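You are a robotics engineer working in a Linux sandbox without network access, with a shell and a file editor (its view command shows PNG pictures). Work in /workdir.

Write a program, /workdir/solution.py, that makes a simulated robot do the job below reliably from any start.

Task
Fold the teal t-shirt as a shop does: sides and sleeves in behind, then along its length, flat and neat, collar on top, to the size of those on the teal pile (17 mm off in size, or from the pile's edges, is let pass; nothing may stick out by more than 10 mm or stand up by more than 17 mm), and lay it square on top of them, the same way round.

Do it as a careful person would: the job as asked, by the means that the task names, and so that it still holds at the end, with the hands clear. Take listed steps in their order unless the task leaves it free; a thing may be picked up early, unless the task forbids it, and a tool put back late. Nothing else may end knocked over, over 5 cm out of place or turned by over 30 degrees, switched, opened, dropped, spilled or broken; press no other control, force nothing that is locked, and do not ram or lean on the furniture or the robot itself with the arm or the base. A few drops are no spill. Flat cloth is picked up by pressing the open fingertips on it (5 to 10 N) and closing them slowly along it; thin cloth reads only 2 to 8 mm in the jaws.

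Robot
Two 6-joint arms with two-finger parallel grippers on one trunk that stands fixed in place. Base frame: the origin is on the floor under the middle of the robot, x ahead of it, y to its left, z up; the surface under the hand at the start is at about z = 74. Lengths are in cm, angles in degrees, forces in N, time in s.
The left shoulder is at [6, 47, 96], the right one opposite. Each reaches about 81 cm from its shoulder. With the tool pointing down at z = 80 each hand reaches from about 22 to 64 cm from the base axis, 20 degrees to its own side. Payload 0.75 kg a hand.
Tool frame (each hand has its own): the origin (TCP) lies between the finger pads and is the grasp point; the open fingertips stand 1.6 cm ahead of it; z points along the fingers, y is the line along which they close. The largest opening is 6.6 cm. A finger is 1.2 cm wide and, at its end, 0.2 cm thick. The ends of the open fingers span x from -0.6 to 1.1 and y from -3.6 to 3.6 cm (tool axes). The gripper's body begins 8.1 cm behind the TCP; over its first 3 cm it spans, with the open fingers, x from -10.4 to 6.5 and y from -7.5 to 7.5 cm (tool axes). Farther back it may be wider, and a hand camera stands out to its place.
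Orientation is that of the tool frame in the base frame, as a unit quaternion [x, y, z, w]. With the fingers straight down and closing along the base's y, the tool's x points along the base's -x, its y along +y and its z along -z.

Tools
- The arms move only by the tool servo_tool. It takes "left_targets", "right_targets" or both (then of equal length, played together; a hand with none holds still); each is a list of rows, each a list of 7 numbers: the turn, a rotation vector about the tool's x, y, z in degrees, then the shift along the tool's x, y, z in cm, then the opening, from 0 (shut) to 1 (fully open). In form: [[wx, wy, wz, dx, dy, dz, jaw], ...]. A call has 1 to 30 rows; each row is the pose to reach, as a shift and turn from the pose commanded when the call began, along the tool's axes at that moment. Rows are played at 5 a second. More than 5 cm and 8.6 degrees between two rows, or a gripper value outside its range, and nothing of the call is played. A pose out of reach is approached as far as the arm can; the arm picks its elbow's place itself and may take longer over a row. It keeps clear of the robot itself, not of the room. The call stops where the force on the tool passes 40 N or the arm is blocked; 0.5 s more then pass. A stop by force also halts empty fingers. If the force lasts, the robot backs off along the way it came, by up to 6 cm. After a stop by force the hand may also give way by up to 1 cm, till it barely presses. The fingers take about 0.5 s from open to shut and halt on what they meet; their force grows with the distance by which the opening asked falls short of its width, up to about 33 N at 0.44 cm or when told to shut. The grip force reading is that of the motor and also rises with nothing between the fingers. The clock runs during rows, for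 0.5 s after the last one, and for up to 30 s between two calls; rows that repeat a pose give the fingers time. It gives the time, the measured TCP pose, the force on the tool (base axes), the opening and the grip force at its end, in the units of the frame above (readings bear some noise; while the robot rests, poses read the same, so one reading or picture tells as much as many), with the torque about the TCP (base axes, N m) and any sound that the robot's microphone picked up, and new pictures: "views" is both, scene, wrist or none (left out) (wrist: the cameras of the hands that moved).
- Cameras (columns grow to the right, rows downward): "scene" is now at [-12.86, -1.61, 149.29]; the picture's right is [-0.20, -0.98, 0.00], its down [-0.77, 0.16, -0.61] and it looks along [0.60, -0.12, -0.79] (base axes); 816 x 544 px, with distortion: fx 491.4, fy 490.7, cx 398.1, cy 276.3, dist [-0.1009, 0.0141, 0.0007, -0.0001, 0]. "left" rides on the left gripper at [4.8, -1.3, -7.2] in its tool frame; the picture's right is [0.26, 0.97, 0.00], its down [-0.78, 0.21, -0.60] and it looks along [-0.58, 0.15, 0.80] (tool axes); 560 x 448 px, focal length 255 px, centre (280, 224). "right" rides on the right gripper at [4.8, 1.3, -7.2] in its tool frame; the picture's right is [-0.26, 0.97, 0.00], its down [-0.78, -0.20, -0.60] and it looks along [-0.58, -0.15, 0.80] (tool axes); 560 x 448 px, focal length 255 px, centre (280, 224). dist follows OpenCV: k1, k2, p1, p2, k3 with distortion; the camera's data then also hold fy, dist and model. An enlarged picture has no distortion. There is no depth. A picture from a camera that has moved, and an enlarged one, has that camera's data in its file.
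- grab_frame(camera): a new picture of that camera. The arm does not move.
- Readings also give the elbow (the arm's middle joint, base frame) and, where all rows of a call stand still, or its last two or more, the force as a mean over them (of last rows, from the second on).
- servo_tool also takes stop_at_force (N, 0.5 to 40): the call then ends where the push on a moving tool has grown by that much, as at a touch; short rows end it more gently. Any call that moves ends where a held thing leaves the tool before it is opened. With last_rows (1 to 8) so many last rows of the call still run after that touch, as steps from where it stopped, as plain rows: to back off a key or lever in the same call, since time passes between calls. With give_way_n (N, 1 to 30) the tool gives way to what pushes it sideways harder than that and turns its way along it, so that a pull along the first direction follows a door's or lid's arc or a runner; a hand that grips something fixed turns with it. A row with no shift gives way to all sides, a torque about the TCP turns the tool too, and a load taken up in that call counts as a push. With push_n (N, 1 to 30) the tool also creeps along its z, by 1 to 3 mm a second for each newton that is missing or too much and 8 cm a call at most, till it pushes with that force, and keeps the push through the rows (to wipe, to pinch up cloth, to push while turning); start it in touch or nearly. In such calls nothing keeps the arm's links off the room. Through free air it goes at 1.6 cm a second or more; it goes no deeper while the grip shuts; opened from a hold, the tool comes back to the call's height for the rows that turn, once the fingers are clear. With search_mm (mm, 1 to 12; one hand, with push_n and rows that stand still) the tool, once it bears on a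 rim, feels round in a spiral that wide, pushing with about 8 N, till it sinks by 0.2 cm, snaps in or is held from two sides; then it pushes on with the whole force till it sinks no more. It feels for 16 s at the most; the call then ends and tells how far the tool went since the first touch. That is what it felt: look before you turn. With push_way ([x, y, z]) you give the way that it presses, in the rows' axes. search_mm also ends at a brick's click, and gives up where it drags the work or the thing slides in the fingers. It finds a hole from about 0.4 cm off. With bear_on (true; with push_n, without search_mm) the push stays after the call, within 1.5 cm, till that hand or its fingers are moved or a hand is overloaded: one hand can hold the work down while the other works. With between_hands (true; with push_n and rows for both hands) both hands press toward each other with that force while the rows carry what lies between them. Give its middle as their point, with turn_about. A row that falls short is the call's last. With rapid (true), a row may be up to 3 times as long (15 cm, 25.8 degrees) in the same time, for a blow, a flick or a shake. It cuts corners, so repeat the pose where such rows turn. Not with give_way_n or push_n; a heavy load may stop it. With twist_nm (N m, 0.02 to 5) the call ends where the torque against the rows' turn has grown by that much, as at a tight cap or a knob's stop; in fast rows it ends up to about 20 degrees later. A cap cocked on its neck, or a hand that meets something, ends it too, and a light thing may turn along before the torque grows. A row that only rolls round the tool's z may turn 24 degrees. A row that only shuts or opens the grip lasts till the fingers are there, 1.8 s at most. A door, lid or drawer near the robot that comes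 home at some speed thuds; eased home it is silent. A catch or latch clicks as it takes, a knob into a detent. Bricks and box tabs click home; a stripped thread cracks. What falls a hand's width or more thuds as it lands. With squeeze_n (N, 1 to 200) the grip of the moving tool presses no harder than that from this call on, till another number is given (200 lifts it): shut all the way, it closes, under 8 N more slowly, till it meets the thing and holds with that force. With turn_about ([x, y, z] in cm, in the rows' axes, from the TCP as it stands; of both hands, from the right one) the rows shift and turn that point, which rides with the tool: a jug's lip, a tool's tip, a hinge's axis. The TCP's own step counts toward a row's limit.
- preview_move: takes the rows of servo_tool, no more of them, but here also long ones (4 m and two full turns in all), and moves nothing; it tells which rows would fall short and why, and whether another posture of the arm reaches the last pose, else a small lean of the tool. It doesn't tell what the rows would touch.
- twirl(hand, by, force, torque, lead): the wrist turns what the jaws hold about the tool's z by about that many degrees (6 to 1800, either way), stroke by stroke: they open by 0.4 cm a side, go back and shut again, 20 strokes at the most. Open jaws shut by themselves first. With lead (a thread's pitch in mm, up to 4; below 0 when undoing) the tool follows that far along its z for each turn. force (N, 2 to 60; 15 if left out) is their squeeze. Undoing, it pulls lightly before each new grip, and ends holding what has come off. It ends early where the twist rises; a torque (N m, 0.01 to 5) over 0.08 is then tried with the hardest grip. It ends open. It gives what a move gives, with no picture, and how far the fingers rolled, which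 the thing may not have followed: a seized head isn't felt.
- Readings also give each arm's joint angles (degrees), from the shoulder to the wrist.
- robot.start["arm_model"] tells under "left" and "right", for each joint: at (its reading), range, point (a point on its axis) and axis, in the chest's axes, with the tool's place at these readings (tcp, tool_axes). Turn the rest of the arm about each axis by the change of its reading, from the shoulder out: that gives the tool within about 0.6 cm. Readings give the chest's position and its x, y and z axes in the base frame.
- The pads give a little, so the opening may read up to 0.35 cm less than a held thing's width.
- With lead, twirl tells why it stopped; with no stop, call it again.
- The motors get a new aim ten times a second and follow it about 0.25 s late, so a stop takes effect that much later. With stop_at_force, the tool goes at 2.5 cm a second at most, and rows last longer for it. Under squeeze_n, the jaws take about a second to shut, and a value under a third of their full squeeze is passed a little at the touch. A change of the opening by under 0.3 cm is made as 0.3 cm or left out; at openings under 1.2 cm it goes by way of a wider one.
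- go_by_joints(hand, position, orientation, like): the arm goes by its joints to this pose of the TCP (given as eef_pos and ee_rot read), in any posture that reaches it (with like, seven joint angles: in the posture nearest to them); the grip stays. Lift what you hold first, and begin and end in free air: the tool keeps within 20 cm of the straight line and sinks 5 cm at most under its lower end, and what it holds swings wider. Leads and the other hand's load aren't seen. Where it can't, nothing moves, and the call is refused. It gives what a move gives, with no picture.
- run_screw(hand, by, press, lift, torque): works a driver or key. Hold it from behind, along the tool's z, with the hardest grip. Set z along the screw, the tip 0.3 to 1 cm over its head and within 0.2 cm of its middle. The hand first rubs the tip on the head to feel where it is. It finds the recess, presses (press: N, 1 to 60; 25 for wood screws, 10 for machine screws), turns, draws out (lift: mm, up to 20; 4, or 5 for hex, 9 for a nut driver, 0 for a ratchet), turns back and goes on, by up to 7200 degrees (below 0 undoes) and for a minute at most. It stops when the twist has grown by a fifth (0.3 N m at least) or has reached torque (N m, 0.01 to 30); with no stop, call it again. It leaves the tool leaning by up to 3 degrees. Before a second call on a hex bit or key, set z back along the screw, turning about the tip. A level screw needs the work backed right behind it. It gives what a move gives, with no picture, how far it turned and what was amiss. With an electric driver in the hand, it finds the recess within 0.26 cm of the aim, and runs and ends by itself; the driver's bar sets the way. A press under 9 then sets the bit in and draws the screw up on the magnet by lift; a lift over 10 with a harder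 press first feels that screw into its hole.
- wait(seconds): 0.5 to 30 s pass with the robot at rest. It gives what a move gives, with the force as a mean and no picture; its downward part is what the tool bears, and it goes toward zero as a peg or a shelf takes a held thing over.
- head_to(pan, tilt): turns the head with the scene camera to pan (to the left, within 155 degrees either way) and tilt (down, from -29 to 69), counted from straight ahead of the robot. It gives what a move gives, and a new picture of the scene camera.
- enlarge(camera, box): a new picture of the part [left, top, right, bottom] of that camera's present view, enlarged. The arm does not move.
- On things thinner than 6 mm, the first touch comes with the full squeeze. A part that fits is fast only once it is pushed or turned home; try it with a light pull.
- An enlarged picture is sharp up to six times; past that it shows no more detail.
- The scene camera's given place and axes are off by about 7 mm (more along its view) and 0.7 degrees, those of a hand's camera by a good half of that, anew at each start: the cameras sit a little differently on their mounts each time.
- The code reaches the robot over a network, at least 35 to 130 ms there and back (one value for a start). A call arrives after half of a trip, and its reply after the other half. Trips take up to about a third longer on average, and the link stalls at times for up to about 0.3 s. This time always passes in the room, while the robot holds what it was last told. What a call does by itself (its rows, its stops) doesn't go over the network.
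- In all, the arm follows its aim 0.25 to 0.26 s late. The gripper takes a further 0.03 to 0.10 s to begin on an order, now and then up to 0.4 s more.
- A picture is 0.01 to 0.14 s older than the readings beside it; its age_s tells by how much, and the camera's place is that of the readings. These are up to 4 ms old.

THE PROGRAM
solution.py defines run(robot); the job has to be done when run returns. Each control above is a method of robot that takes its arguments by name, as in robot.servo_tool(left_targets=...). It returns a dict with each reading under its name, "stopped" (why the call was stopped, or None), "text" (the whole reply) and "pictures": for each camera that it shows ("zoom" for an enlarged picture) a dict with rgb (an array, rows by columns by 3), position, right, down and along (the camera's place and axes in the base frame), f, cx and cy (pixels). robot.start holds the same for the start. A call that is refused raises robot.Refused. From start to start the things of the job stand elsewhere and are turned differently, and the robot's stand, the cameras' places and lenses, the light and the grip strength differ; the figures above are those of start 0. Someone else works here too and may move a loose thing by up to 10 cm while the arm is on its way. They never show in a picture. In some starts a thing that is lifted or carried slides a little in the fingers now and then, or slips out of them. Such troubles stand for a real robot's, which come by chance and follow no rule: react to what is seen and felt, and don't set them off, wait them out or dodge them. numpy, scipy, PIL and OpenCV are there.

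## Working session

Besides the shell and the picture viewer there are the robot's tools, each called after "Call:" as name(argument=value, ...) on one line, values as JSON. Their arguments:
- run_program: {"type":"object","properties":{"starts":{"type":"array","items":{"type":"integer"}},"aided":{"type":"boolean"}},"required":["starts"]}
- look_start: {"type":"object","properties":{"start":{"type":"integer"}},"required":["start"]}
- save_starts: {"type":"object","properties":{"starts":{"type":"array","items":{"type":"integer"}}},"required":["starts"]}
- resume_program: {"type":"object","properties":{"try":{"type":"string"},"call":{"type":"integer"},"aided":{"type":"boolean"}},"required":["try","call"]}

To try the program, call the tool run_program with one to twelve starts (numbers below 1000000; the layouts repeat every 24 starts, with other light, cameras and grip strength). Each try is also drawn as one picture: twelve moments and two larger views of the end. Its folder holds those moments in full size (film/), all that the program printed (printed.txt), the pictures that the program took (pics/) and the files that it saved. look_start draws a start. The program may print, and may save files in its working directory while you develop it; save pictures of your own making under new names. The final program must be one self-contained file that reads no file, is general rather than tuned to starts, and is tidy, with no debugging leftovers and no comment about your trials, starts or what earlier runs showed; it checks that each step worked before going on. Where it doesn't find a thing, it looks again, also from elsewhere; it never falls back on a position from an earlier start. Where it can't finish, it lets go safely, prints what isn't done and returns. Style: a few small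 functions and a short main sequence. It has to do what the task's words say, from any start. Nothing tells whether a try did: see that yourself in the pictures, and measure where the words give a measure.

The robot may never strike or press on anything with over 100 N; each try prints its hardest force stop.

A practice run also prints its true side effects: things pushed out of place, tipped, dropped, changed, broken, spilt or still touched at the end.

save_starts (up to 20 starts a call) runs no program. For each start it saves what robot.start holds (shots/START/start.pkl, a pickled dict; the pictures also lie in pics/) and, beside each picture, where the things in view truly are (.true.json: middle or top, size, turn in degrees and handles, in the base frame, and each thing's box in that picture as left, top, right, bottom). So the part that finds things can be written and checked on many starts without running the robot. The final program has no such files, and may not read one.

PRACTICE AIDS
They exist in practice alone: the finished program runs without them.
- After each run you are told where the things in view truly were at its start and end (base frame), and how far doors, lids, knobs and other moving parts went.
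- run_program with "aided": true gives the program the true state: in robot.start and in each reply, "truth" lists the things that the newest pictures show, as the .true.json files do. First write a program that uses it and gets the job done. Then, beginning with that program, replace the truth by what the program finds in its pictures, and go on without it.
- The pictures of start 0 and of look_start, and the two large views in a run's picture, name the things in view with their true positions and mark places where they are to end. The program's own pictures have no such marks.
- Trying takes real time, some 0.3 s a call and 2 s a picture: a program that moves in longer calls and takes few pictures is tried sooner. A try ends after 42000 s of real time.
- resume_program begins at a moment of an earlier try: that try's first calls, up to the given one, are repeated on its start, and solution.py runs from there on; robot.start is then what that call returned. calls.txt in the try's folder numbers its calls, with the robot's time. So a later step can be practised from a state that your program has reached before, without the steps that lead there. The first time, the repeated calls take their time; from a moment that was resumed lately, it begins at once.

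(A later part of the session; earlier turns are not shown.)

View /workdir/tmp/a.jpg

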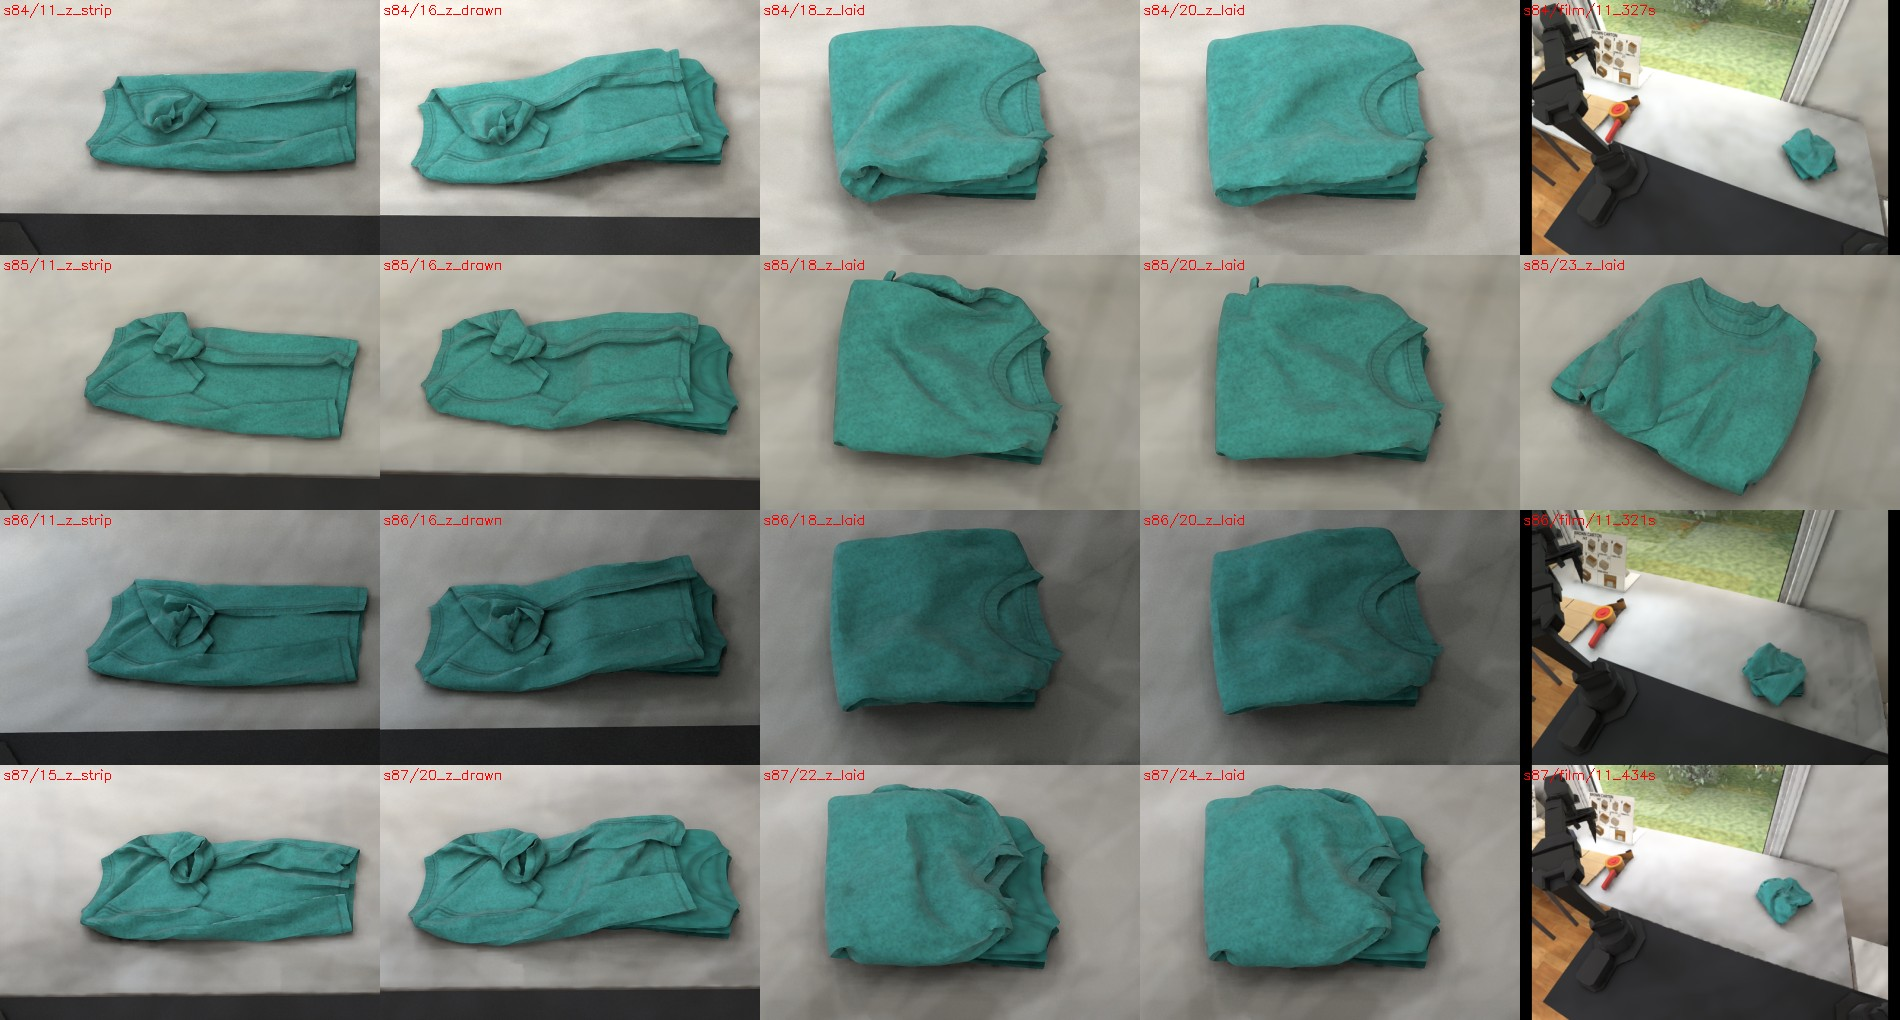

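View /workdir/tmp/b.jpg

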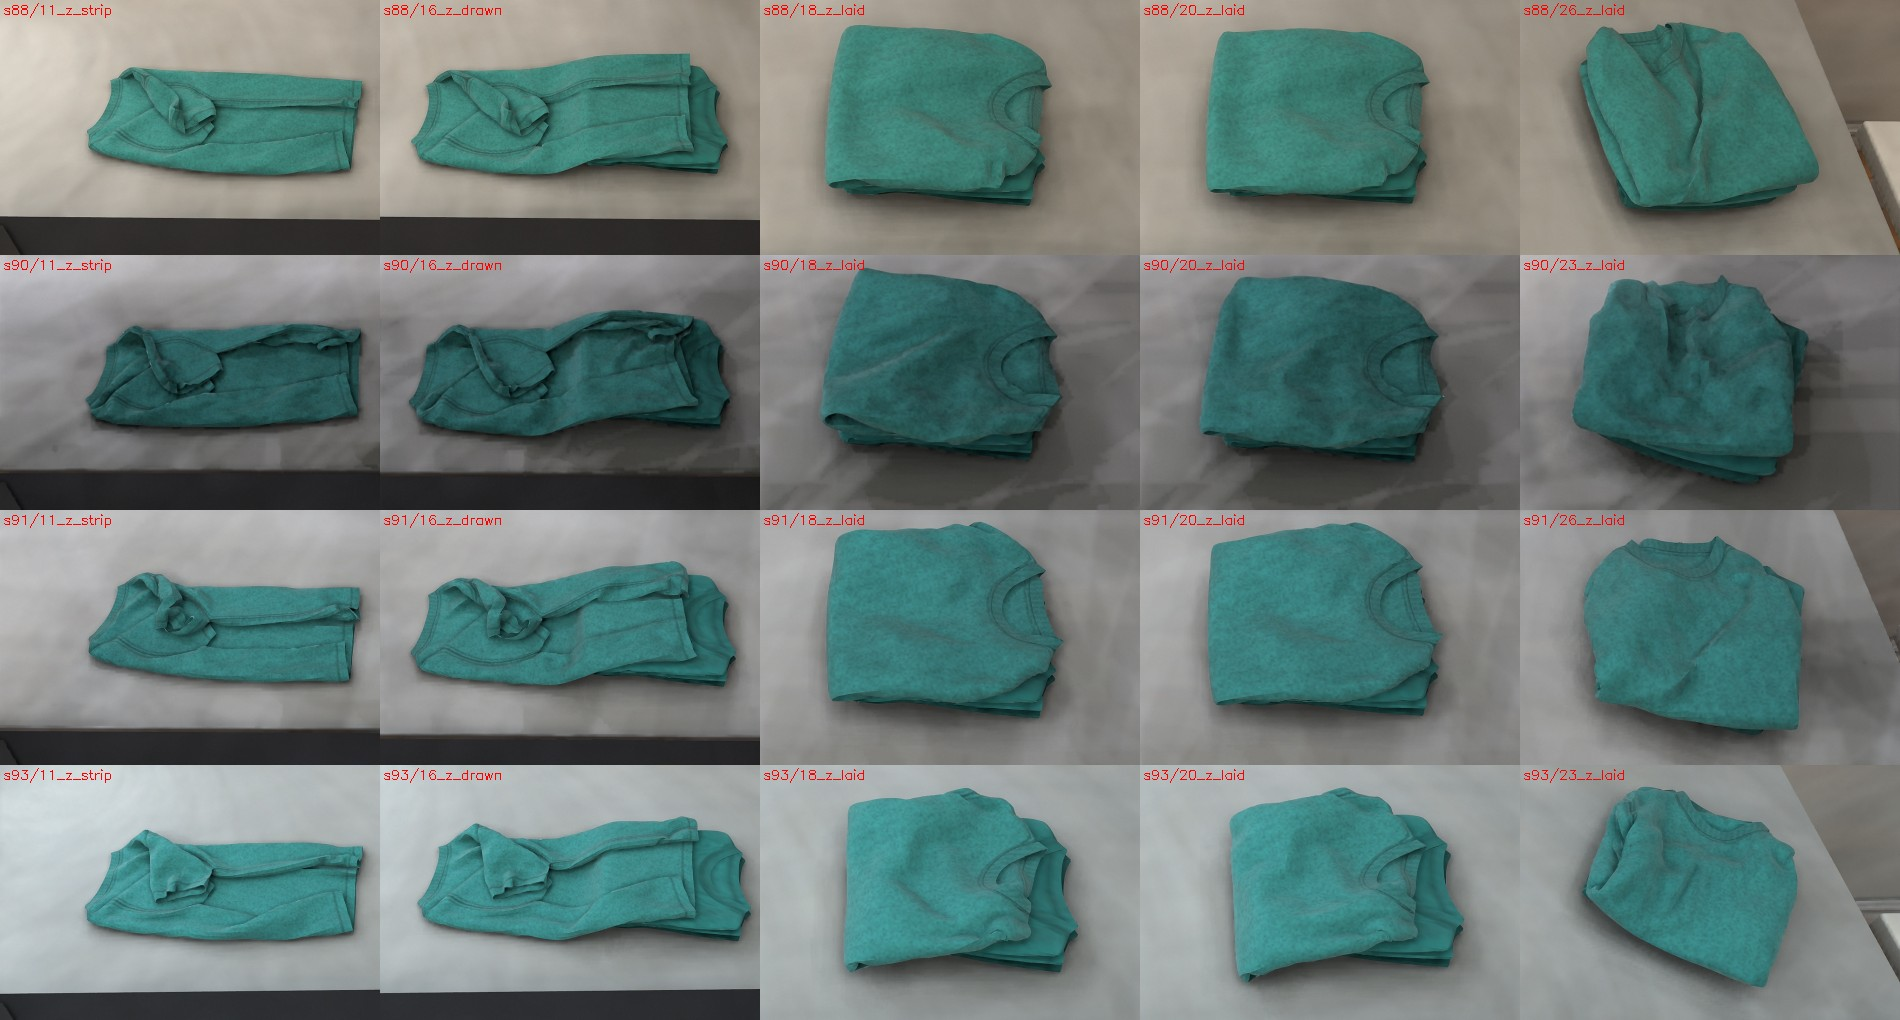

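```bash
cd /workdir; wc -l dev/main.py dev/main_sidepush.py; sed -n 1,420p dev/main.py
```

```text
  1028 dev/main.py
  1054 dev/main_sidepush.py
  2082 total
"""Folds the teal t-shirt as a shop does and lays it square on the teal pile."""
import cv2
import numpy as np
from scipy.ndimage import map_coordinates
from scipy.optimize import least_squares
from scipy.spatial.transform import Rotation

TABLE = 74.0
SHOULDER = {"left": np.array([6.0, 47.0, 96.0]), "right": np.array([6.0, -47.0, 96.0])}
PARK = {"left": (24, 64, 112), "right": (24, -64, 112)}
HAND, TIP, JAW, REACH, FAST = 20.0, 1.6, 6.6, 58.5, 9.0
SCALE, FAR, NEAR, LEFT, RIGHT = 10, 92, 18, 66, -70
UP = np.array([0.0, 0.0, 1.0])
SIDE = {"left": 1, "right": -1}


class Trouble(Exception):
    """A step did not work out."""


def need(fine, otherwise):
    if not fine:
        raise Trouble(otherwise)


# ---------------------------------------------------------------- geometry

def norm(v):
    return np.linalg.norm(v, axis=-1)


def unit(v):
    return np.asarray(v, float) / (norm(v) + 1e-9)


def way(degrees):
    return np.array([np.cos(np.radians(degrees)), np.sin(np.radians(degrees))])


def angle(v):
    return np.degrees(np.arctan2(v[1], v[0]))


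def wrap(degrees, period=360):
    return (degrees + period / 2) % period - period / 2


def at(xy, height):
    return np.array([xy[0], xy[1], TABLE + height])


def turn(axis, degrees):
    return Rotation.from_rotvec(np.asarray(axis, float) * degrees, degrees=True).as_matrix()


def tool(yaw, lean=0.0):
    """Fingers down, closing across the direction yaw and leaning toward it."""
    return turn(UP, yaw) @ turn([0, -1, 0], lean) @ np.diag([-1.0, 1.0, -1.0])


def bearing(hand, p):
    return angle(np.asarray(p)[:2] - SHOULDER[hand][:2])


def within_reach(hand, tip, R):
    """The pose nearest to the one asked for that the arm reaches, by leaning the tool outward."""
    out = tip - SHOULDER[hand]
    far = min(norm(out), REACH + HAND + TIP - 0.3)
    out = unit(out)
    need = np.arccos(np.clip((far ** 2 + (HAND + TIP) ** 2 - REACH ** 2) / (2 * far * (HAND + TIP)), -1, 1))
    excess = np.arccos(np.clip(out @ R[:, 2], -1, 1)) - need
    if excess > 0:
        R = turn(unit(np.cross(R[:, 2], out)), np.degrees(excess)) @ R
    return SHOULDER[hand] + far * out, R


def leg(hand, start, goal):
    """The poses from one waypoint to the next, as a function of the fraction covered."""
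    p, (q, Q) = start[0], within_reach(hand, np.asarray(goal[0], float), goal[1])
    R, Q = turn(UP, -bearing(hand, p)) @ start[1], turn(UP, -bearing(hand, q)) @ Q
    spin = Rotation.from_matrix(R.T @ Q).as_rotvec(degrees=True)

    def pose(t):
        place = p + (q - p) * t
        return *within_reach(hand, place, turn(UP, bearing(hand, place)) @ R @ turn(spin, t)), goal[2]
    return pose


def give(hand, place, force):
    """How far the soft joints yield to a force on the fingertips."""
    out = np.append(place[:2] - SHOULDER[hand][:2], 0)
    axes = np.array([unit(out), np.cross(UP, unit(out)), UP])
    return axes @ force * [1 / 12, out @ out / 18000, out @ out / 40000] @ axes


def tilted(R, toward, degrees):
    """The orientation with the wrist leaning toward a direction, so that the fingers trail."""
    return turn(np.append(way(toward + 90), 0), degrees) @ R


def pinch_pose(hand, xy, out, tilt=0.0, facing=None, least=0):
    """A reachable orientation that closes nearly along the direction out, and the direction that it gets.

    The fingertips are level but for the tilt, which lowers the one on that side."""
    options = []
    for yaw in bearing(hand, xy) + np.arange(-88, 89, 2):
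        closing = out + wrap(yaw + 90 - out, 180)
        for lean in range(least, 46, 2):
            R = tilted(tool(yaw, lean), closing, tilt)
            if norm(at(xy, 0) - (HAND + TIP) * R[:, 2] - SHOULDER[hand]) < REACH - 0.4:
                backward = facing is not None and abs(wrap(closing + facing - yaw)) > 90
                options.append((abs(closing - out) + lean + 4 * max(0, lean - 28), R @ turn(UP, 180 * backward), closing))
                break
    need(options, "the cloth is out of reach")
    return min(options, key=lambda o: o[0])[1:]


# -------------------------------------------------------------------- arms

class Arms:
    """Moves the fingertips along waypoints (place, orientation, opening) in the base frame."""

    def __init__(self, robot):
        self.robot, self.reply = robot, robot.start
        self.offset = {h: np.zeros(3) for h in SHOULDER}
        self.aim = {h: (*self.pose(h), float(self.opening(h) > 1.5)) for h in SHOULDER}
        self.astray, self.closing = set(), {}

    def pose(self, hand):
        R = Rotation.from_quat(self.reply[hand + "_ee_rot"]).as_matrix()
        return self.reply[hand + "_eef_pos"] + TIP * R[:, 2] + self.offset[hand], R

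    def place(self, hand):
        return self.aim[hand][0][:2]

    def opening(self, hand):
        return self.reply[hand + "_opening"]

    def holds(self, hand):
        return self.aim[hand][2] == 0 and self.opening(hand) > 0.06

    def sample(self, paths, step):
        """Rows along the waypoints, each as long as the step and the servo allow."""
        rows, ts, most = [self.aim], np.linspace(0, 1, 41), max(7.6, 1.7 * step)
        for goals in zip(*paths.values()):
            legs = {h: leg(h, rows[-1][h], goal) for h, goal in zip(paths, goals)}
            cost = np.max([[max(norm(q - TIP * Q[:, 2] - p + TIP * R[:, 2]) / step,
                                np.degrees(Rotation.from_matrix(R.T @ Q).magnitude()) / most)
                            for (p, R, _), (q, Q, _) in zip(poses, poses[1:])]
                           for poses in ([pose(t) for t in ts] for pose in legs.values())], 0)
            spent = np.append(0, np.cumsum(cost + 1e-9))
            for t in np.interp(np.linspace(0, spent[-1], int(np.ceil(spent[-1])) + 1)[1:], spent, ts):
                rows.append({h: pose(t) for h, pose in legs.items()})
        return rows[1:]

    def move(self, paths, step=4.4, **options):
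        """Plays the paths together; tells whether they ran to their end."""
        rows = self.sample(paths, step)
        for i in range(0, len(rows), 30):
            targets = {}
            for h in paths:
                p, R, _ = self.aim[h]
                targets[h + "_targets"] = [
                    [*Rotation.from_matrix(R.T @ Q).as_rotvec(degrees=True).tolist(),
                     *(R.T @ (q - TIP * Q[:, 2] - p + TIP * R[:, 2])).tolist(), float(jaw)]
                    for q, Q, jaw in (row[h] for row in rows[i:i + 30])]
            self.reply = self.robot.servo_tool(**targets, rapid=step > 4.5, **options)
            self.aim.update(rows[i:i + 30][-1])
            log("move", self, paths)
            if self.reply["stopped"] or "short by" in self.reply["text"]:
                missed = any(norm(self.pose(h)[0] - self.aim[h][0]) > 4 for h in paths)
                self.aim.update({h: (*self.pose(h), self.aim[h][2]) for h in paths})
                self.astray.update(paths)
                if self.reply["stopped"] or missed:
                    return False
        return True

    def shifted(self, hand, by, jaw=None):
        p, R, now = self.aim[hand]
        return p + by, R, now if jaw is None else jaw

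    def settle(self, *hands):
        """Makes up for the distance by which the hands trail their aims."""
        self.move({h: [self.shifted(h, np.clip(self.aim[h][0] - self.pose(h)[0], -1.5, 1.5))] for h in hands})

    def park(self, *hands):
        """Takes the open hands out of the picture, by the joints where the aim is no longer known."""
        home = {h: (np.array(PARK[h], float), tool(bearing(h, PARK[h])), 1) for h in hands}
        rise = {h: (at(self.place(h), max(self.aim[h][0][2] - TABLE, 18)), self.aim[h][1], 1) for h in hands}
        self.move({h: [rise[h], home[h]] for h in hands}, step=FAST)
        for h in self.astray & set(hands):
            p, R, _ = home[h]
            try:
                self.reply = self.robot.go_by_joints(hand=h, position=(p - TIP * R[:, 2] - self.offset[h]).tolist(),
                                                     orientation=Rotation.from_matrix(R).as_quat().tolist())
            except self.robot.Refused:
                log("REFUSED park")
                continue
            self.aim[h] = home[h]
            self.astray.discard(h)

    def press(self, poses, force):
        """Sets the fingertips down at each hand's waypoint and presses them on with about that force."""
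        self.move({h: [(at(self.place(h), max(self.aim[h][0][2] - TABLE, 14)), self.aim[h][1], jaw),
                       (p + 13 * UP, R, jaw), (p + 8 * UP, R, jaw)] for h, (p, R, jaw) in poses.items()}, step=FAST)
        self.move({h: [(p + height * UP, R, jaw) for height in (4.5, 2.6, 1.8)] for h, (p, R, jaw) in poses.items()})
        soft = {h: give(h, p, UP)[2] for h, (p, _, _) in poses.items()}
        lag = {h: np.clip(self.pose(h)[0] - self.aim[h][0], [-2, -2, -2], [2, 2, 0.9]) for h in poses}
        self.move({h: [(p - lag[h] - force * soft[h] * UP, R, jaw)] for h, (p, R, jaw) in poses.items()}, step=1.8)
        for _ in range(3):
            lack = {h: force - self.reply[h + "_ft_force"][2] for h in poses}
            light = {h: [self.shifted(h, -(0.2 + min(lack[h], 6) * soft[h]) * UP)] for h in poses if lack[h] > 2.5}
            if light:
                self.move(light)

    def pinch(self, spots, force, opening=4.6, floor=0.0):
        """Pinches the cloth up between fingers that close on each hand's (place, direction)."""
        poses = {}
        for h, (xy, closing) in spots.items():
            R, self.closing[h] = pinch_pose(h, xy, closing)
            poses[h] = at(xy, floor + 0.25 + 1.1 * norm(R[:2, 2])), R, opening / JAW
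        self.press(poses, force)
        self.move({h: [self.shifted(h, 0, 0)] for h in spots})
        self.raise_grip({h: pose[0] for h, pose in poses.items()})

    def gather(self, spots, force, opening=4.8, tilt=0.0, floor=0.0, facing=None, leans=None):
        """Takes all layers of an edge: a finger pins each hand's place, the other sweeps in from its direction."""
        poses, sweep = {}, {}
        for h, (xy, out) in spots.items():
            R, self.closing[h] = pinch_pose(h, xy + way(out) * opening / 2, out, tilt, facing, leans[h] if leans else 0)
            sweep[h] = opening / 2 * np.sign(R[:2, 1] @ way(out))
            poses[h] = at(xy, floor + 0.3 + 1.1 * abs(R[2, 0])) + sweep[h] * R[:, 1], R, opening / JAW
        self.press(poses, force)
        self.move({h: [self.shifted(h, -t * sweep[h] * self.aim[h][1][:, 1] - give(h, self.aim[h][0], 4 * np.append(
            way(self.closing[h]), 0)), opening / JAW * jaw) for t, jaw in ((0.2, 0.9), (0.5, 0.6), (0.8, 0.28), (0.9, 0))]
            for h in spots})
        self.raise_grip({h: at(xy, floor + 0.5) for h, (xy, _) in spots.items()})

    def raise_grip(self, places):
        self.move({h: [(p + height * UP, self.aim[h][1], 0) for height in (1.0, 2.5)] for h, p in places.items()})

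    def carry(self, paths, step=4.4):
        """Plays the paths with cloth in the hands, and makes sure that it is still there."""
        need(self.move(paths, step) and all(map(self.holds, paths)), "the cloth slipped out, or an arm was stopped")

    def release(self, *hands, toward=None, stroke=3.0):
        """Lets go and leaves; a held edge is stroked over in the direction given for its hand."""
        on = {h: np.append(way(toward[h]), 0) if h in (toward or {}) else np.zeros(3) for h in hands}
        self.move({h: [self.shifted(h, by, 0.45) for by in (0, 0.1 * on[h], stroke / 2 * on[h], stroke * on[h] + UP,
                                                          stroke * on[h] + 7 * UP)] for h in hands})
        self.park(*hands)

    def upright(self, hand, xy, spin=0.0, toward=0.0, lean=0.0):
        """The hand's orientation at xy, turned by spin, and leaning toward a direction as far as it may."""
        yaw, ahead = angle(self.aim[hand][1][:2, 1]) - 90 + spin, bearing(hand, xy)
        lean = np.clip(min(norm(xy - SHOULDER[hand][:2]) / 2.2, 2.8 * (xy[0] - 25)), 0, lean)
        return tilted(tool(ahead + np.clip(wrap(yaw - ahead), -145, 145)), toward, lean)


# ------------------------------------------------------------------ camera

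def project(picture, points):
    seen = (np.asarray(points, float) - picture["position"]) @ np.array(
        [picture["right"], picture["down"], picture["along"]]).T
    x, y = seen[..., 0] / seen[..., 2], seen[..., 1] / seen[..., 2]
    k1, k2 = picture.get("dist", (0, 0))[:2]
    r = x * x + y * y
    gain = picture["f"] * (1 + k1 * r + k2 * r * r)
    return np.stack([gain * x + picture["cx"], gain * y + picture["cy"]], -1)


def corrected(picture, error):
    axes = np.array([picture["right"], picture["down"], picture["along"]])
    right, down, along = Rotation.from_rotvec(error[:3], degrees=True).as_matrix() @ axes
    return dict(picture, position=picture["position"] + error[3:6] @ axes, right=right, down=down, along=along)


def teal(rgb):
    r, g, b = cv2.GaussianBlur(rgb, (3, 3), 0).astype(np.float32).transpose(2, 0, 1)
    return ((g + b) * 0.39 - r > 4) & (b > 0.7 * g) & (b < 1.25 * g)


def to_table(pixels):
    return np.array([FAR, LEFT]) - np.asarray(pixels, float)[..., ::-1] / SCALE


def to_map(xy):
    return (np.array([FAR, LEFT]) - np.asarray(xy, float))[..., ::-1] * SCALE


FINGER = np.array([(0, 3.35, 0), (0, 3.45, 0)] + [(x, y, -5) for x in (-2.7, 0.9) for y in (3.35, 5.7)])


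def find_fingers(picture, middle, R):
    """How clearly the two dark wedges of the open fingers show, and the pixel half way between their tips."""
    light = np.log(np.maximum(picture["rgb"].max(2), 150 * teal(picture["rgb"])) + 10, dtype=np.float32)
    shape, near = np.zeros((2, *light.shape), np.uint8)
    for side in (-1, 1):
        corners = np.int32(project(picture, middle + (FINGER * [1, side, 1]) @ R.T).round())
        cv2.fillConvexPoly(shape, cv2.convexHull(corners), 1)
        cv2.circle(near, corners[0], int(picture["f"] / 60), 1, -1)
    near &= cv2.dilate(shape, np.ones((19, 19)))
    x, y, w, h = cv2.boundingRect(near)
    kernel = np.float32((near > shape) / np.sum(near > shape) - (near & shape) / np.sum(near & shape))
    _, contrast, _, place = cv2.minMaxLoc(cv2.matchTemplate(light, kernel[y:y + h, x:x + w], cv2.TM_CCORR))
    return contrast, *(project(picture, middle) + place - [x, y])


class Eye:
    """The head camera, matched to the arms by looking at their fingertips."""

    def __init__(self, robot):
        self.robot, self.error, self.pan = robot, np.zeros(12), None
        self.turn_to(0)

    def turn_to(self, pan):
        if pan != self.pan:
            self.pan, self.scene = pan, self.robot.head_to(pan=pan, tilt=50)["pictures"]["scene"]

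    def picture(self, points):
        """An enlarged picture that takes in these points."""
        pixels = project(corrected(self.scene, self.error), points)
        box = np.clip([pixels.min(0), pixels.max(0)], 0, self.scene["rgb"].shape[1::-1]).ravel()
        reply = self.robot.enlarge(camera="scene", box=box.tolist())
        self.reply = reply  # dev
        return corrected(reply["pictures"]["zoom"], self.error)

    def views(self):
        """The table from straight above, SCALE pixels to the centimetre: seen straight ahead, then from other sides."""
        xy = to_table(np.stack(np.meshgrid(np.arange((LEFT - RIGHT) * SCALE), np.arange((FAR - NEAR) * SCALE)), -1))
        for pan in (0, -20, 20):
            self.turn_to(pan)
            picture = self.picture([at((x, y), 0) for x in (22, 88) for y in (-62, 62)])
            pixels = project(picture, np.dstack([xy, np.full(xy.shape[:2], TABLE + 0.3)])).astype(np.float32)
            yield cv2.remap(picture["rgb"], pixels[..., 0], pixels[..., 1], cv2.INTER_LINEAR)

    def raised(self, outline, height):
        """Where an outline in such a view truly lies if it is that high above the table."""
        camera = corrected(self.scene, self.error)["position"]
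        return outline + (camera[:2] - outline) * (height - 0.3) / (camera[2] - TABLE)

    def sight(self, arms, hand, xy):
        """Holds the fingertips over a place; gives where they are read to be, their picture and their pixel in it."""
        R = tool(angle(np.subtract(xy, self.scene["position"][:2])))
        arms.move({hand: [(at(xy, height), R, 1) for height in (15, 10, 10)]})
        p, R = arms.pose(hand)
        middle = p + 0.9 * R[:, 0]
        picture = self.picture([p + [a, b, c] for a in (-4, 4) for b in (-9, 9) for c in (0, 3)])
        _, *pixel = max(find_fingers(picture, middle, R @ turn([a, 0, c], 4)) for a in (-1, 0, 1) for c in (-1, 0, 1))
        return hand, middle, picture, pixel

    def calibrate(self, arms):
        """Finds by how much the camera and each hand are off their readings."""
        sights = []
        for hand, places in (("left", [(33, 42), (60, 44), (52, 19), (33, 20), (35, 7)]),
                             ("right", [(31, 0), (45, -9), (56, -24), (38, -38)])):
            sights += [self.sight(arms, hand, xy) for xy in places]
            arms.park(hand)

        def gaps(e):
            return np.array([(project(corrected(picture, e), middle + (e[6:9] if hand == "left" else e[9:])) - pixel)
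                             * 90 / picture["f"] for hand, middle, picture, pixel in sights])

        for loss in ("soft_l1", "cauchy"):
            self.error = least_squares(lambda e: np.append(gaps(e) / 0.15, e / np.repeat([0.9, 0.9, 0.4, 0.4], 3)),
                                       self.error, loss=loss, f_scale=1.5).x
        dump("cal", sights, self.error, gaps(self.error))
        log("cal", self.error, norm(gaps(self.error)))
        need(np.sum(norm(gaps(self.error)) < 0.6) > 5, "the fingertips cannot be made out")
        for hand, offset in (("left", self.error[6:9]), ("right", self.error[9:])):
            arms.offset[hand] = offset * [1, 1, 0]
            arms.aim[hand] = arms.shifted(hand, arms.offset[hand])


def outlines(mask, least=60):
    mask = cv2.morphologyEx(mask.astype(np.uint8), cv2.MORPH_OPEN, np.ones((5, 5)))
    found = cv2.findContours(mask, cv2.RETR_EXTERNAL, cv2.CHAIN_APPROX_NONE)[0]
    return [to_table(c[:, 0]) for c in sorted(found, key=cv2.contourArea, reverse=True)
            if cv2.contourArea(c) > least * SCALE ** 2]


def area(outline):
    return cv2.contourArea(np.float32(outline))


def filled(outline, grow=0.0):
    mask = np.zeros(((FAR - NEAR) * SCALE, (LEFT - RIGHT) * SCALE), np.uint8)
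    pixels = [np.int32(np.round(to_map(outline)))]
    cv2.fillPoly(mask, pixels, 1)
    if grow:
        cv2.polylines(mask, pixels, True, 1, int(2 * grow * SCALE))
    return mask > 0


def squareness(outline):
    return area(outline) / np.prod(cv2.minAreaRect(np.float32(outline))[1])


def pieces(mask):
    """The outlines of the teal things, even where two of them touch."""
    parts = outlines(mask, 150)
    if len(parts) == 1:
        mask = filled(parts[0])
        depth = cv2.distanceTransform(mask.astype(np.uint8), cv2.DIST_L2, 5)
        for core in np.arange(1, 9, 0.25):
            cores = outlines(depth > core * SCALE, 2)
            if len(cores) > 1:
                a, b = (cv2.distanceTransform(np.uint8(~filled(c)), cv2.DIST_L2, 5) for c in cores[:2])
                parts = outlines(mask & (a < b))[:1] + outlines(mask & (a > b))[:1]
                break
    return parts


def inward(outline, point):
    return unit(outline[norm(outline - point) < 4.5].mean(0) - point)


# ------------------------------------------------------------------- shirt

HALF = np.array([(0, -1.0), (2.8, -0.7), (5, 0), (6, -1.1), (14, -3.7), (20, -7.2), (25.2, -10.6), (19.8, -19.3),
```

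```bash
cd /workdir; sed -n 420,740p dev/main.py
```

```text
HALF = np.array([(0, -1.0), (2.8, -0.7), (5, 0), (6, -1.1), (14, -3.7), (20, -7.2), (25.2, -10.6), (19.8, -19.3),
                 (16.4, -17.7), (16.3, -43.5), (0, -43.5)])
WIDTH, LENGTH, PILE, LADEN = 18.6, 22.4, 4.2, 9.4


def along(half, step=0.5):
    """Evenly spaced points round a shape given by its right half, and its outward normals there."""
    polygon, points, normals = np.vstack([half, half[-2:0:-1] * [-1, 1]]), [], []
    for a, b in zip(polygon, np.roll(polygon, -1, 0)):
        count = max(1, int(norm(b - a) / step))
        points.extend(a + (b - a) * (np.arange(count)[:, None] + 0.5) / count)
        normals.extend([way(angle(b - a) + 90)] * count)
    return np.array(points), np.array(normals)


EDGE, NORMALS = along(HALF)
YOKE = (EDGE[:, 1] > -9) & (EDGE[:, 0] > -8) & (EDGE[:, 0] < 14)
SLEEVE = (EDGE[:, 1] > -19.4) & (EDGE[:, 0] > 16.5) & (NORMALS[:, 0] > 0)
CORNER = norm(EDGE - HALF[-2]) < 10


class Frame:
    """Places on a flat thing: across it to the right, and along it toward its collar."""

    def __init__(self, origin, heading):
        self.origin, self.heading = np.array(origin, float), heading
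        self.axes = np.array([way(heading - 90), way(heading)])

    def __call__(self, *place):
        return self.origin + np.squeeze(place) @ self.axes

    def local(self, xy):
        return (xy - self.origin) @ self.axes.T


def edge_distance(outline):
    """Distance from the outline, negative inside, as a function of places on the table."""
    mask = np.uint8(filled(outline))
    field = (cv2.distanceTransform(1 - mask, cv2.DIST_L2, 5) - cv2.distanceTransform(mask, cv2.DIST_L2, 5)) / SCALE
    return lambda xy: map_coordinates(field, np.moveaxis(to_map(xy), -1, 0)[::-1], order=1, mode="nearest")


def refit(outline, frame, points, normals):
    """The frame moved so that these points of the shape lie on the outline, and which of them then do."""
    distance = edge_distance(outline)

    def gaps(frame):
        place, out = frame(points), 0.5 * normals @ frame.axes
        return np.where(distance(place + out) - distance(place - out) > 0.6, distance(place), 9)

    for slack in (2.5, 1.5, 1.0):
        near = points[np.abs(gaps(frame)) < slack]
        if len(near) > 5:
            start = np.array([*frame.origin, frame.heading])
            best = least_squares(lambda v: np.append(distance(Frame(v[:2], v[2])(near)), 0.1 * (v - start)), start,
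                                 loss="soft_l1", f_scale=0.3, diff_step=1e-3).x
            frame = Frame(best[:2], best[2])
    return frame, np.abs(gaps(frame)) < 0.9


def match(outline, part, guess, shift, spin):
    """The frame near the guess in which this part of the shirt's edge follows the outline, and the share that does."""
    points, normals, distance = EDGE[part], NORMALS[part], edge_distance(outline)
    anchor = points[norm(points - points.mean(0)).argmin()]
    away = norm(outline[::4] - guess(anchor))
    places, best = outline[::4][away < max(shift, away.min() + 1)], (np.inf,)
    for heading in guess.heading + np.arange(-spin, spin + 1, 3):
        frame = Frame((0, 0), heading)
        cost = sum(np.minimum(abs(distance(places[:, None] + frame(points - depth * normals - anchor)) + depth), 1.2)
                   for depth in (0, 1.2)).mean(1)
        if cost.min() < best[0]:
            best = cost.min(), Frame(places[cost.argmin()] - frame(anchor), heading)
    frame, on_edge = refit(outline, best[1], points, normals)
    return frame, on_edge.mean()


def seams(view):
    """How much darker than its surroundings each pixel is."""
    grey = np.log(view[..., 1:].mean(2).astype(np.float32) + 5)
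    return cv2.GaussianBlur(grey, (0, 0), 4) - cv2.GaussianBlur(grey, (0, 0), 1.2)


def neckline(view, frame):
    """How clearly the deep neckline of the front shows."""
    t = np.linspace(-0.95, 0.95, 40)
    arc, dark = np.stack([6 * np.sin(t), -1.2 - 5.8 * np.cos(t)], -1), seams(view)
    return max(np.median(map_coordinates(dark, to_map(frame(arc + [a, b])).T[::-1], order=1))
               for a in np.arange(-0.8, 0.9, 0.2) for b in np.arange(-1, 1.1, 0.1))


def rim(local, across):
    """How far a shape reaches forward at these places across it."""
    return np.array([max(local[abs(local[:, 0] - u) < 0.3, 1], default=0) for u in across])


def rectangle(outline, heading=None):
    """The middle of a folded shirt, headed as near to the heading as it lies, or else toward its collar's notch."""
    middle, _, side = cv2.minAreaRect(np.float32(outline))
    if heading is not None:
        return Frame(middle, heading + wrap(side - heading, 90))

    def notch(frame):
        ends = rim(frame.local(outline), np.arange(-7, 7.1, 0.5))
        return min(ends[:9].max(), ends[-9:].max()) - ends[10:19].min()
    return max((Frame(middle, wrap(side + 90 * k)) for k in range(4)), key=notch)


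class FlatShirt:
    """How the yoke, the far sleeve and the far hem corner of a spread shirt lie."""

    def __init__(self, view, outline):
        whole, _ = match(outline, YOKE | SLEEVE, Frame((43, 41), 84), 16, 24)
        self.top, top = match(outline, YOKE, whole, 4, 9)
        self.low, low = match(outline, CORNER, whole, 16, 39)
        self.sleeve, sleeve = match(outline, SLEEVE, self.top, 7, 21)
        corner = self.top.local(self.low(HALF[-2]))
        self.outline, self.face_up = outline, neckline(view, self.top) > 0.026
        self.spread = top > 0.72 and low > 0.72 and norm(corner - HALF[-2]) < 15 and corner[1] < -35.5
        self.neat = (min(top, low, sleeve) > 0.8 and abs(self.low.heading - self.top.heading) < 11
                     and area(outline) > 1070 and self.top.local(outline)[:, 0].min() > -12.5)
        log("flat", self.top.origin, np.array([self.top.heading, self.low.heading, self.sleeve.heading, top, low, sleeve]), corner - HALF[-2], "face %.3f" % neckline(view, self.top), "umin %.1f" % self.top.local(outline)[:, 0].min(), self.spread, self.neat)


def breadth(local, side, rows):
    """How far a shape reaches out to one side at these places along it."""
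    return rim(local[:, ::-1] * [1, side], rows)


class Strip:
    """The shirt with both sides folded in: its frame, which begins at the collar, and its size."""

    def __init__(self, outline, heading):
        frame = Frame(outline.mean(0), heading)
        for _ in range(2):
            local = frame.local(outline)
            rows = np.arange(local[:, 1].min() + 3.5, local[:, 1].max() - 4)
            (b, near), (c, far) = (np.polyfit(rows, side * breadth(local, side, rows), 1) for side in (-1, 1))
            frame = Frame(frame((near + far) / 2, 0), frame.heading - np.degrees(np.arctan((b + c) / 2)))
        self.frame = Frame(frame(0, frame.local(outline)[:, 1].max()), frame.heading)
        self.local = local = self.frame.local(outline)
        self.width, self.length = far - near, np.median(rim(-local, np.arange(-6, 7)))
        bulge = abs(local[:, 0]) - self.width / 2 - 0.7 * ((local[:, 0] > 0) & (local[:, 1] > -10))
        self.neat = 17 < self.width < 20.2 and self.length > 41.3 and bulge.max() < 1.6
        log("strip", self.frame.origin, np.array([self.frame.heading, self.length, self.width, bulge.max()]), self.neat, breadth(local, -1, -np.arange(3, 43, 3)).round(1), breadth(local, 1, -np.arange(3, 43, 3)).round(1))

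    def collar_end(self):
        """Points on the outline of the collar end, and their outward normals."""
        points = self.local[::5]
        normals = (np.roll(points, -2, 0) - np.roll(points, 2, 0))[:, ::-1] * [1, -1]
        normals *= np.sign(np.sum(normals * (points - points.mean(0)))) / (norm(normals)[:, None] + 1e-9)
        return points[points[:, 1] > -11], normals[points[:, 1] > -11]


# ------------------------------------------------------------------- scene

class Scene:
    """The arms, the camera, and the shirt and the pile as they were last seen."""

    def __init__(self, robot, arms):
        self.arms, self.eye, self.height = arms, Eye(robot), PILE
        self.eye.calibrate(arms)
        for view in self.eye.views():
            found = sorted(pieces(teal(view))[:2], key=squareness)
            if len(found) == 2:
                self.shirt, self.pile_outline = found
                self.pile = self.home = rectangle(self.eye.raised(self.pile_outline, PILE / 2))
                dump("start", view, found, self.eye.error, self.eye.scene["position"], self.eye.reply.get("truth"), robot.start.get("truth"))
                log("home", self.home.origin, self.home.heading, self.eye.error)
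                return
        raise Trouble("the shirt and the pile cannot be told apart")

    def spot_pile(self, mask, guess, square):
        """Takes note of the pile if it shows whole near the guess."""
        for seen in outlines(mask, 360):
            outline = self.eye.raised(seen, self.height / 2)
            frame = rectangle(outline, guess.heading if self.height > PILE else None)
            log("  pile?", frame.origin, np.array([frame.heading, area(outline), squareness(outline)]))
            if area(outline) < 370 + 35 * self.height and squareness(outline) > square:
                if norm(frame.origin - guess.origin) < 15 or self.height == PILE and squareness(outline) > 0.88:
                    self.pile, self.pile_outline = frame, seen
                    return True
        return False

    def find_pile(self, guess):
        for view in self.eye.views():
            mask = teal(view)
            if self.spot_pile(mask, guess, 0.8) or self.spot_pile(mask & ~filled(self.shirt, 0.8), guess, 0.75):
                return self.pile
        raise Trouble("the pile cannot be made out")

    def look(self, height=0.3):
        """The outline of the shirt beside the pile. The pile's place follows where someone else puts it."""
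        for self.view in self.eye.views():
            mask, was = teal(self.view), self.pile
            if not self.arms.holds("right") and self.spot_pile(mask, was, 0.87) and was is self.home:
                self.home = self.pile
            if norm(self.pile.origin - was.origin) > 1.5: log("PILE MOVED", self.pile.origin - was.origin)  # dev
            mask &= ~filled(self.pile_outline, 0.7)
            mask &= ~filled(self.pile_outline, 3) | (cv2.morphologyEx(np.uint8(mask), cv2.MORPH_OPEN, np.ones((18, 18))) > 0)
            for self.shirt in outlines(mask)[:1]:
                note(self)  # dev
                return self.eye.raised(self.shirt, height)
        raise Trouble("the shirt cannot be seen")

    def look_at_both(self):
        """The outline of the pile together with the shirt that lies on it."""
        for self.view in self.eye.views():
            for self.shirt in sorted(outlines(teal(self.view), 300), key=lambda o: norm(o - self.pile.origin).min())[:1]:
                note(self)  # dev
                return self.eye.raised(self.shirt, 0.6)
        raise Trouble("the shirt cannot be seen")

    def take(self, grip, spots, **options):
        """Grips the shirt at each hand's (place, direction); after a miss, deeper and more firmly."""
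        for force in (7, 9.5, 12):
            grip(spots, force, **options)
            spots = {h: (xy + unit(self.shirt.mean(0) - xy), closing)
                     for h, (xy, closing) in spots.items() if not self.arms.holds(h)}
            if not spots:
                return
            log("MISS", list(spots))
            self.arms.move({h: [self.arms.shifted(h, by * UP, 0.7) for by in (0, 6)] for h in spots})
        raise Trouble("the fingers miss the cloth")


# -------------------------------------------------------------------- pile

ASIDE, STATION, CLEAR = Frame((42, -22), -89), Frame((38.8, -9.2), -89), np.array([44, -33])


def slide(arms, grips, start, goal, floor, force, loops=0, toward=0.0):
    """Presses open fingertips on a flat thing at each hand's (place, yaw, opening) and leads it to the goal.

    It follows a turn of the wrist only while it slides, so the way has loops, which bulge in the direction given."""
    spin, gap = goal.heading - start.heading, goal.origin - start.origin

    def frame(t):
        return Frame(start.origin + t * gap + 4 * (way(toward) - way(toward + 360 * loops * t)), start.heading + t * spin)

    def waypoint(h, t):
        spot, yaw, jaw = grips[h]
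        return at(frame(t)(spot), floor) + lag[h], tool(yaw + t * spin), jaw

    lag = {h: np.zeros(3) for h in grips}
    arms.press({h: (*within_reach(h, *waypoint(h, 0)[:2]), grips[h][2]) for h in grips}, force)
    lag = {h: arms.aim[h][0] - waypoint(h, 0)[0] for h in grips}
    stages = int(np.ceil((norm(gap) + 25 * loops + abs(spin) / 8) / 8))
    for stage in range(stages):
        for h in grips:
            lag[h] -= 0.5 * np.clip(force - arms.reply[h + "_ft_force"][2], -8, 8) * give(h, arms.aim[h][0], UP)
        if not arms.move({h: [waypoint(h, (stage + k / 4) / stages) for k in (1, 2, 3, 4)] for h in grips}, step=2.6):
            break
    arms.move({h: [arms.shifted(h, by * UP) for by in (2, 7)] for h in grips})
    arms.park(*grips)
    return frame((stage + 1) / stages)


def slide_pile(scene, goal, cm, degrees):
    """Slides the pile under the right hand's fingertips to within so much of the goal."""
    for left in range(6, -1, -1):
        pile = scene.find_pile(scene.pile)
        gap, spin = goal.origin - pile.origin, wrap(goal.heading - pile.heading)
        log("pile", pile.origin, round(pile.heading, 1), "off", gap, round(spin, 1))
        if norm(gap) < cm and abs(spin) < degrees:
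            return
        need(left, "the pile does not slide")
        spin *= 1.15 * (abs(spin) > degrees / 2)
        end = Frame(goal.origin + 0.3 * unit(gap), pile.heading + spin)
        far = max(pile, end, key=lambda frame: norm(frame.origin - SHOULDER["right"][:2]))
        inside = SHOULDER["right"][:2] - far.origin
        spot = far.local(far.origin + np.clip(norm(inside) - 54, 0, 6) * unit(inside))
        loops = int(np.ceil(max(0, abs(spin) / (1.3 if scene.height > PILE else 2) - norm(gap)) / 25))
        grip = spot, bearing("right", pile.origin + gap / 2) - spin / 2, 1.0
        scene.pile = slide(scene.arms, {"right": grip}, pile, end, PILE + 1.3 * (scene.height > PILE), 11, loops,
                           angle(CLEAR - pile.origin))


def turn_pile_back(scene):
    """Turns the pile and the shirt on it under both hands, nearly to the heading that it had."""
    pile = scene.pile
    spin = min(wrap(scene.home.heading - pile.heading), 105)
    spots = {"left": (-5.5, -7.5), "right": (5.5, 6.5)}
    yaw = angle(pile(spots["left"]) - pile(spots["right"])) - 90
    loops = 2 if V["home"] == 1 else 0
    scene.pile = slide(scene.arms, {h: (spot, yaw, 0.5) for h, spot in spots.items()}, pile,
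                       Frame(pile.origin, pile.heading + spin), PILE + 1.3, 10, loops, 50)


# --------------------------------------------------------------- spreading

def end_of(outline, hand, score):
    """A spot for a pinch across that end of the cloth which scores highest of those in the hand's reach."""
    within = (norm(outline - SHOULDER[hand][:2]) < 72) & (outline[:, 0] > 25.5)
    end = outline[np.where(within, score, -np.inf).argmax()]
    into = inward(outline, end)
    return np.maximum(end + 2.6 * into, [26.5, -np.inf]), angle(into) + 90


def drag(arms, start, end):
    """Lets the shirt hang from the left hand over the start and lays it out from there to the end."""
    top = at(start, 54), tool(bearing("left", start), 45), 0
    low = end - 8 * unit(np.subtract(end, start))
    arms.carry({"left": [arms.shifted("left", 12 * UP), top, top]})
    arms.carry({"left": [(at(low, 6), tool(bearing("left", low), 10), 0), (at(end, 2.5), tool(bearing("left", end)), 0)]})


def lay(arms, top, end, height, span, drop):
    """Lets the shirt hang between both hands and lays it down toward the robot, its other face up.

    Top and end are the right hand's x and y, and the direction to the left hand."""
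    top, end, was = np.array(top, float), np.array(end, float), angle(arms.place("left") - arms.place("right"))
    log("span", span, norm(arms.place("left") - arms.place("right")))

    def pose(hand, t, z):
        *right, line = top + t * (end - top)
        xy = right + span * way(line) * (hand == "left")
        return at(xy, z), arms.upright(hand, xy, wrap(line - was), line + 90, 18), 0

    up = {h: [arms.shifted(h, 10 * UP)] + 2 * [pose(h, 0, height)] for h in SIDE}
    down = {h: [pose(h, 0.04, height - drop), pose(h, 0.86, 4.5), pose(h, 1, 1.5)] for h in SIDE}
    arms.carry(up)
```

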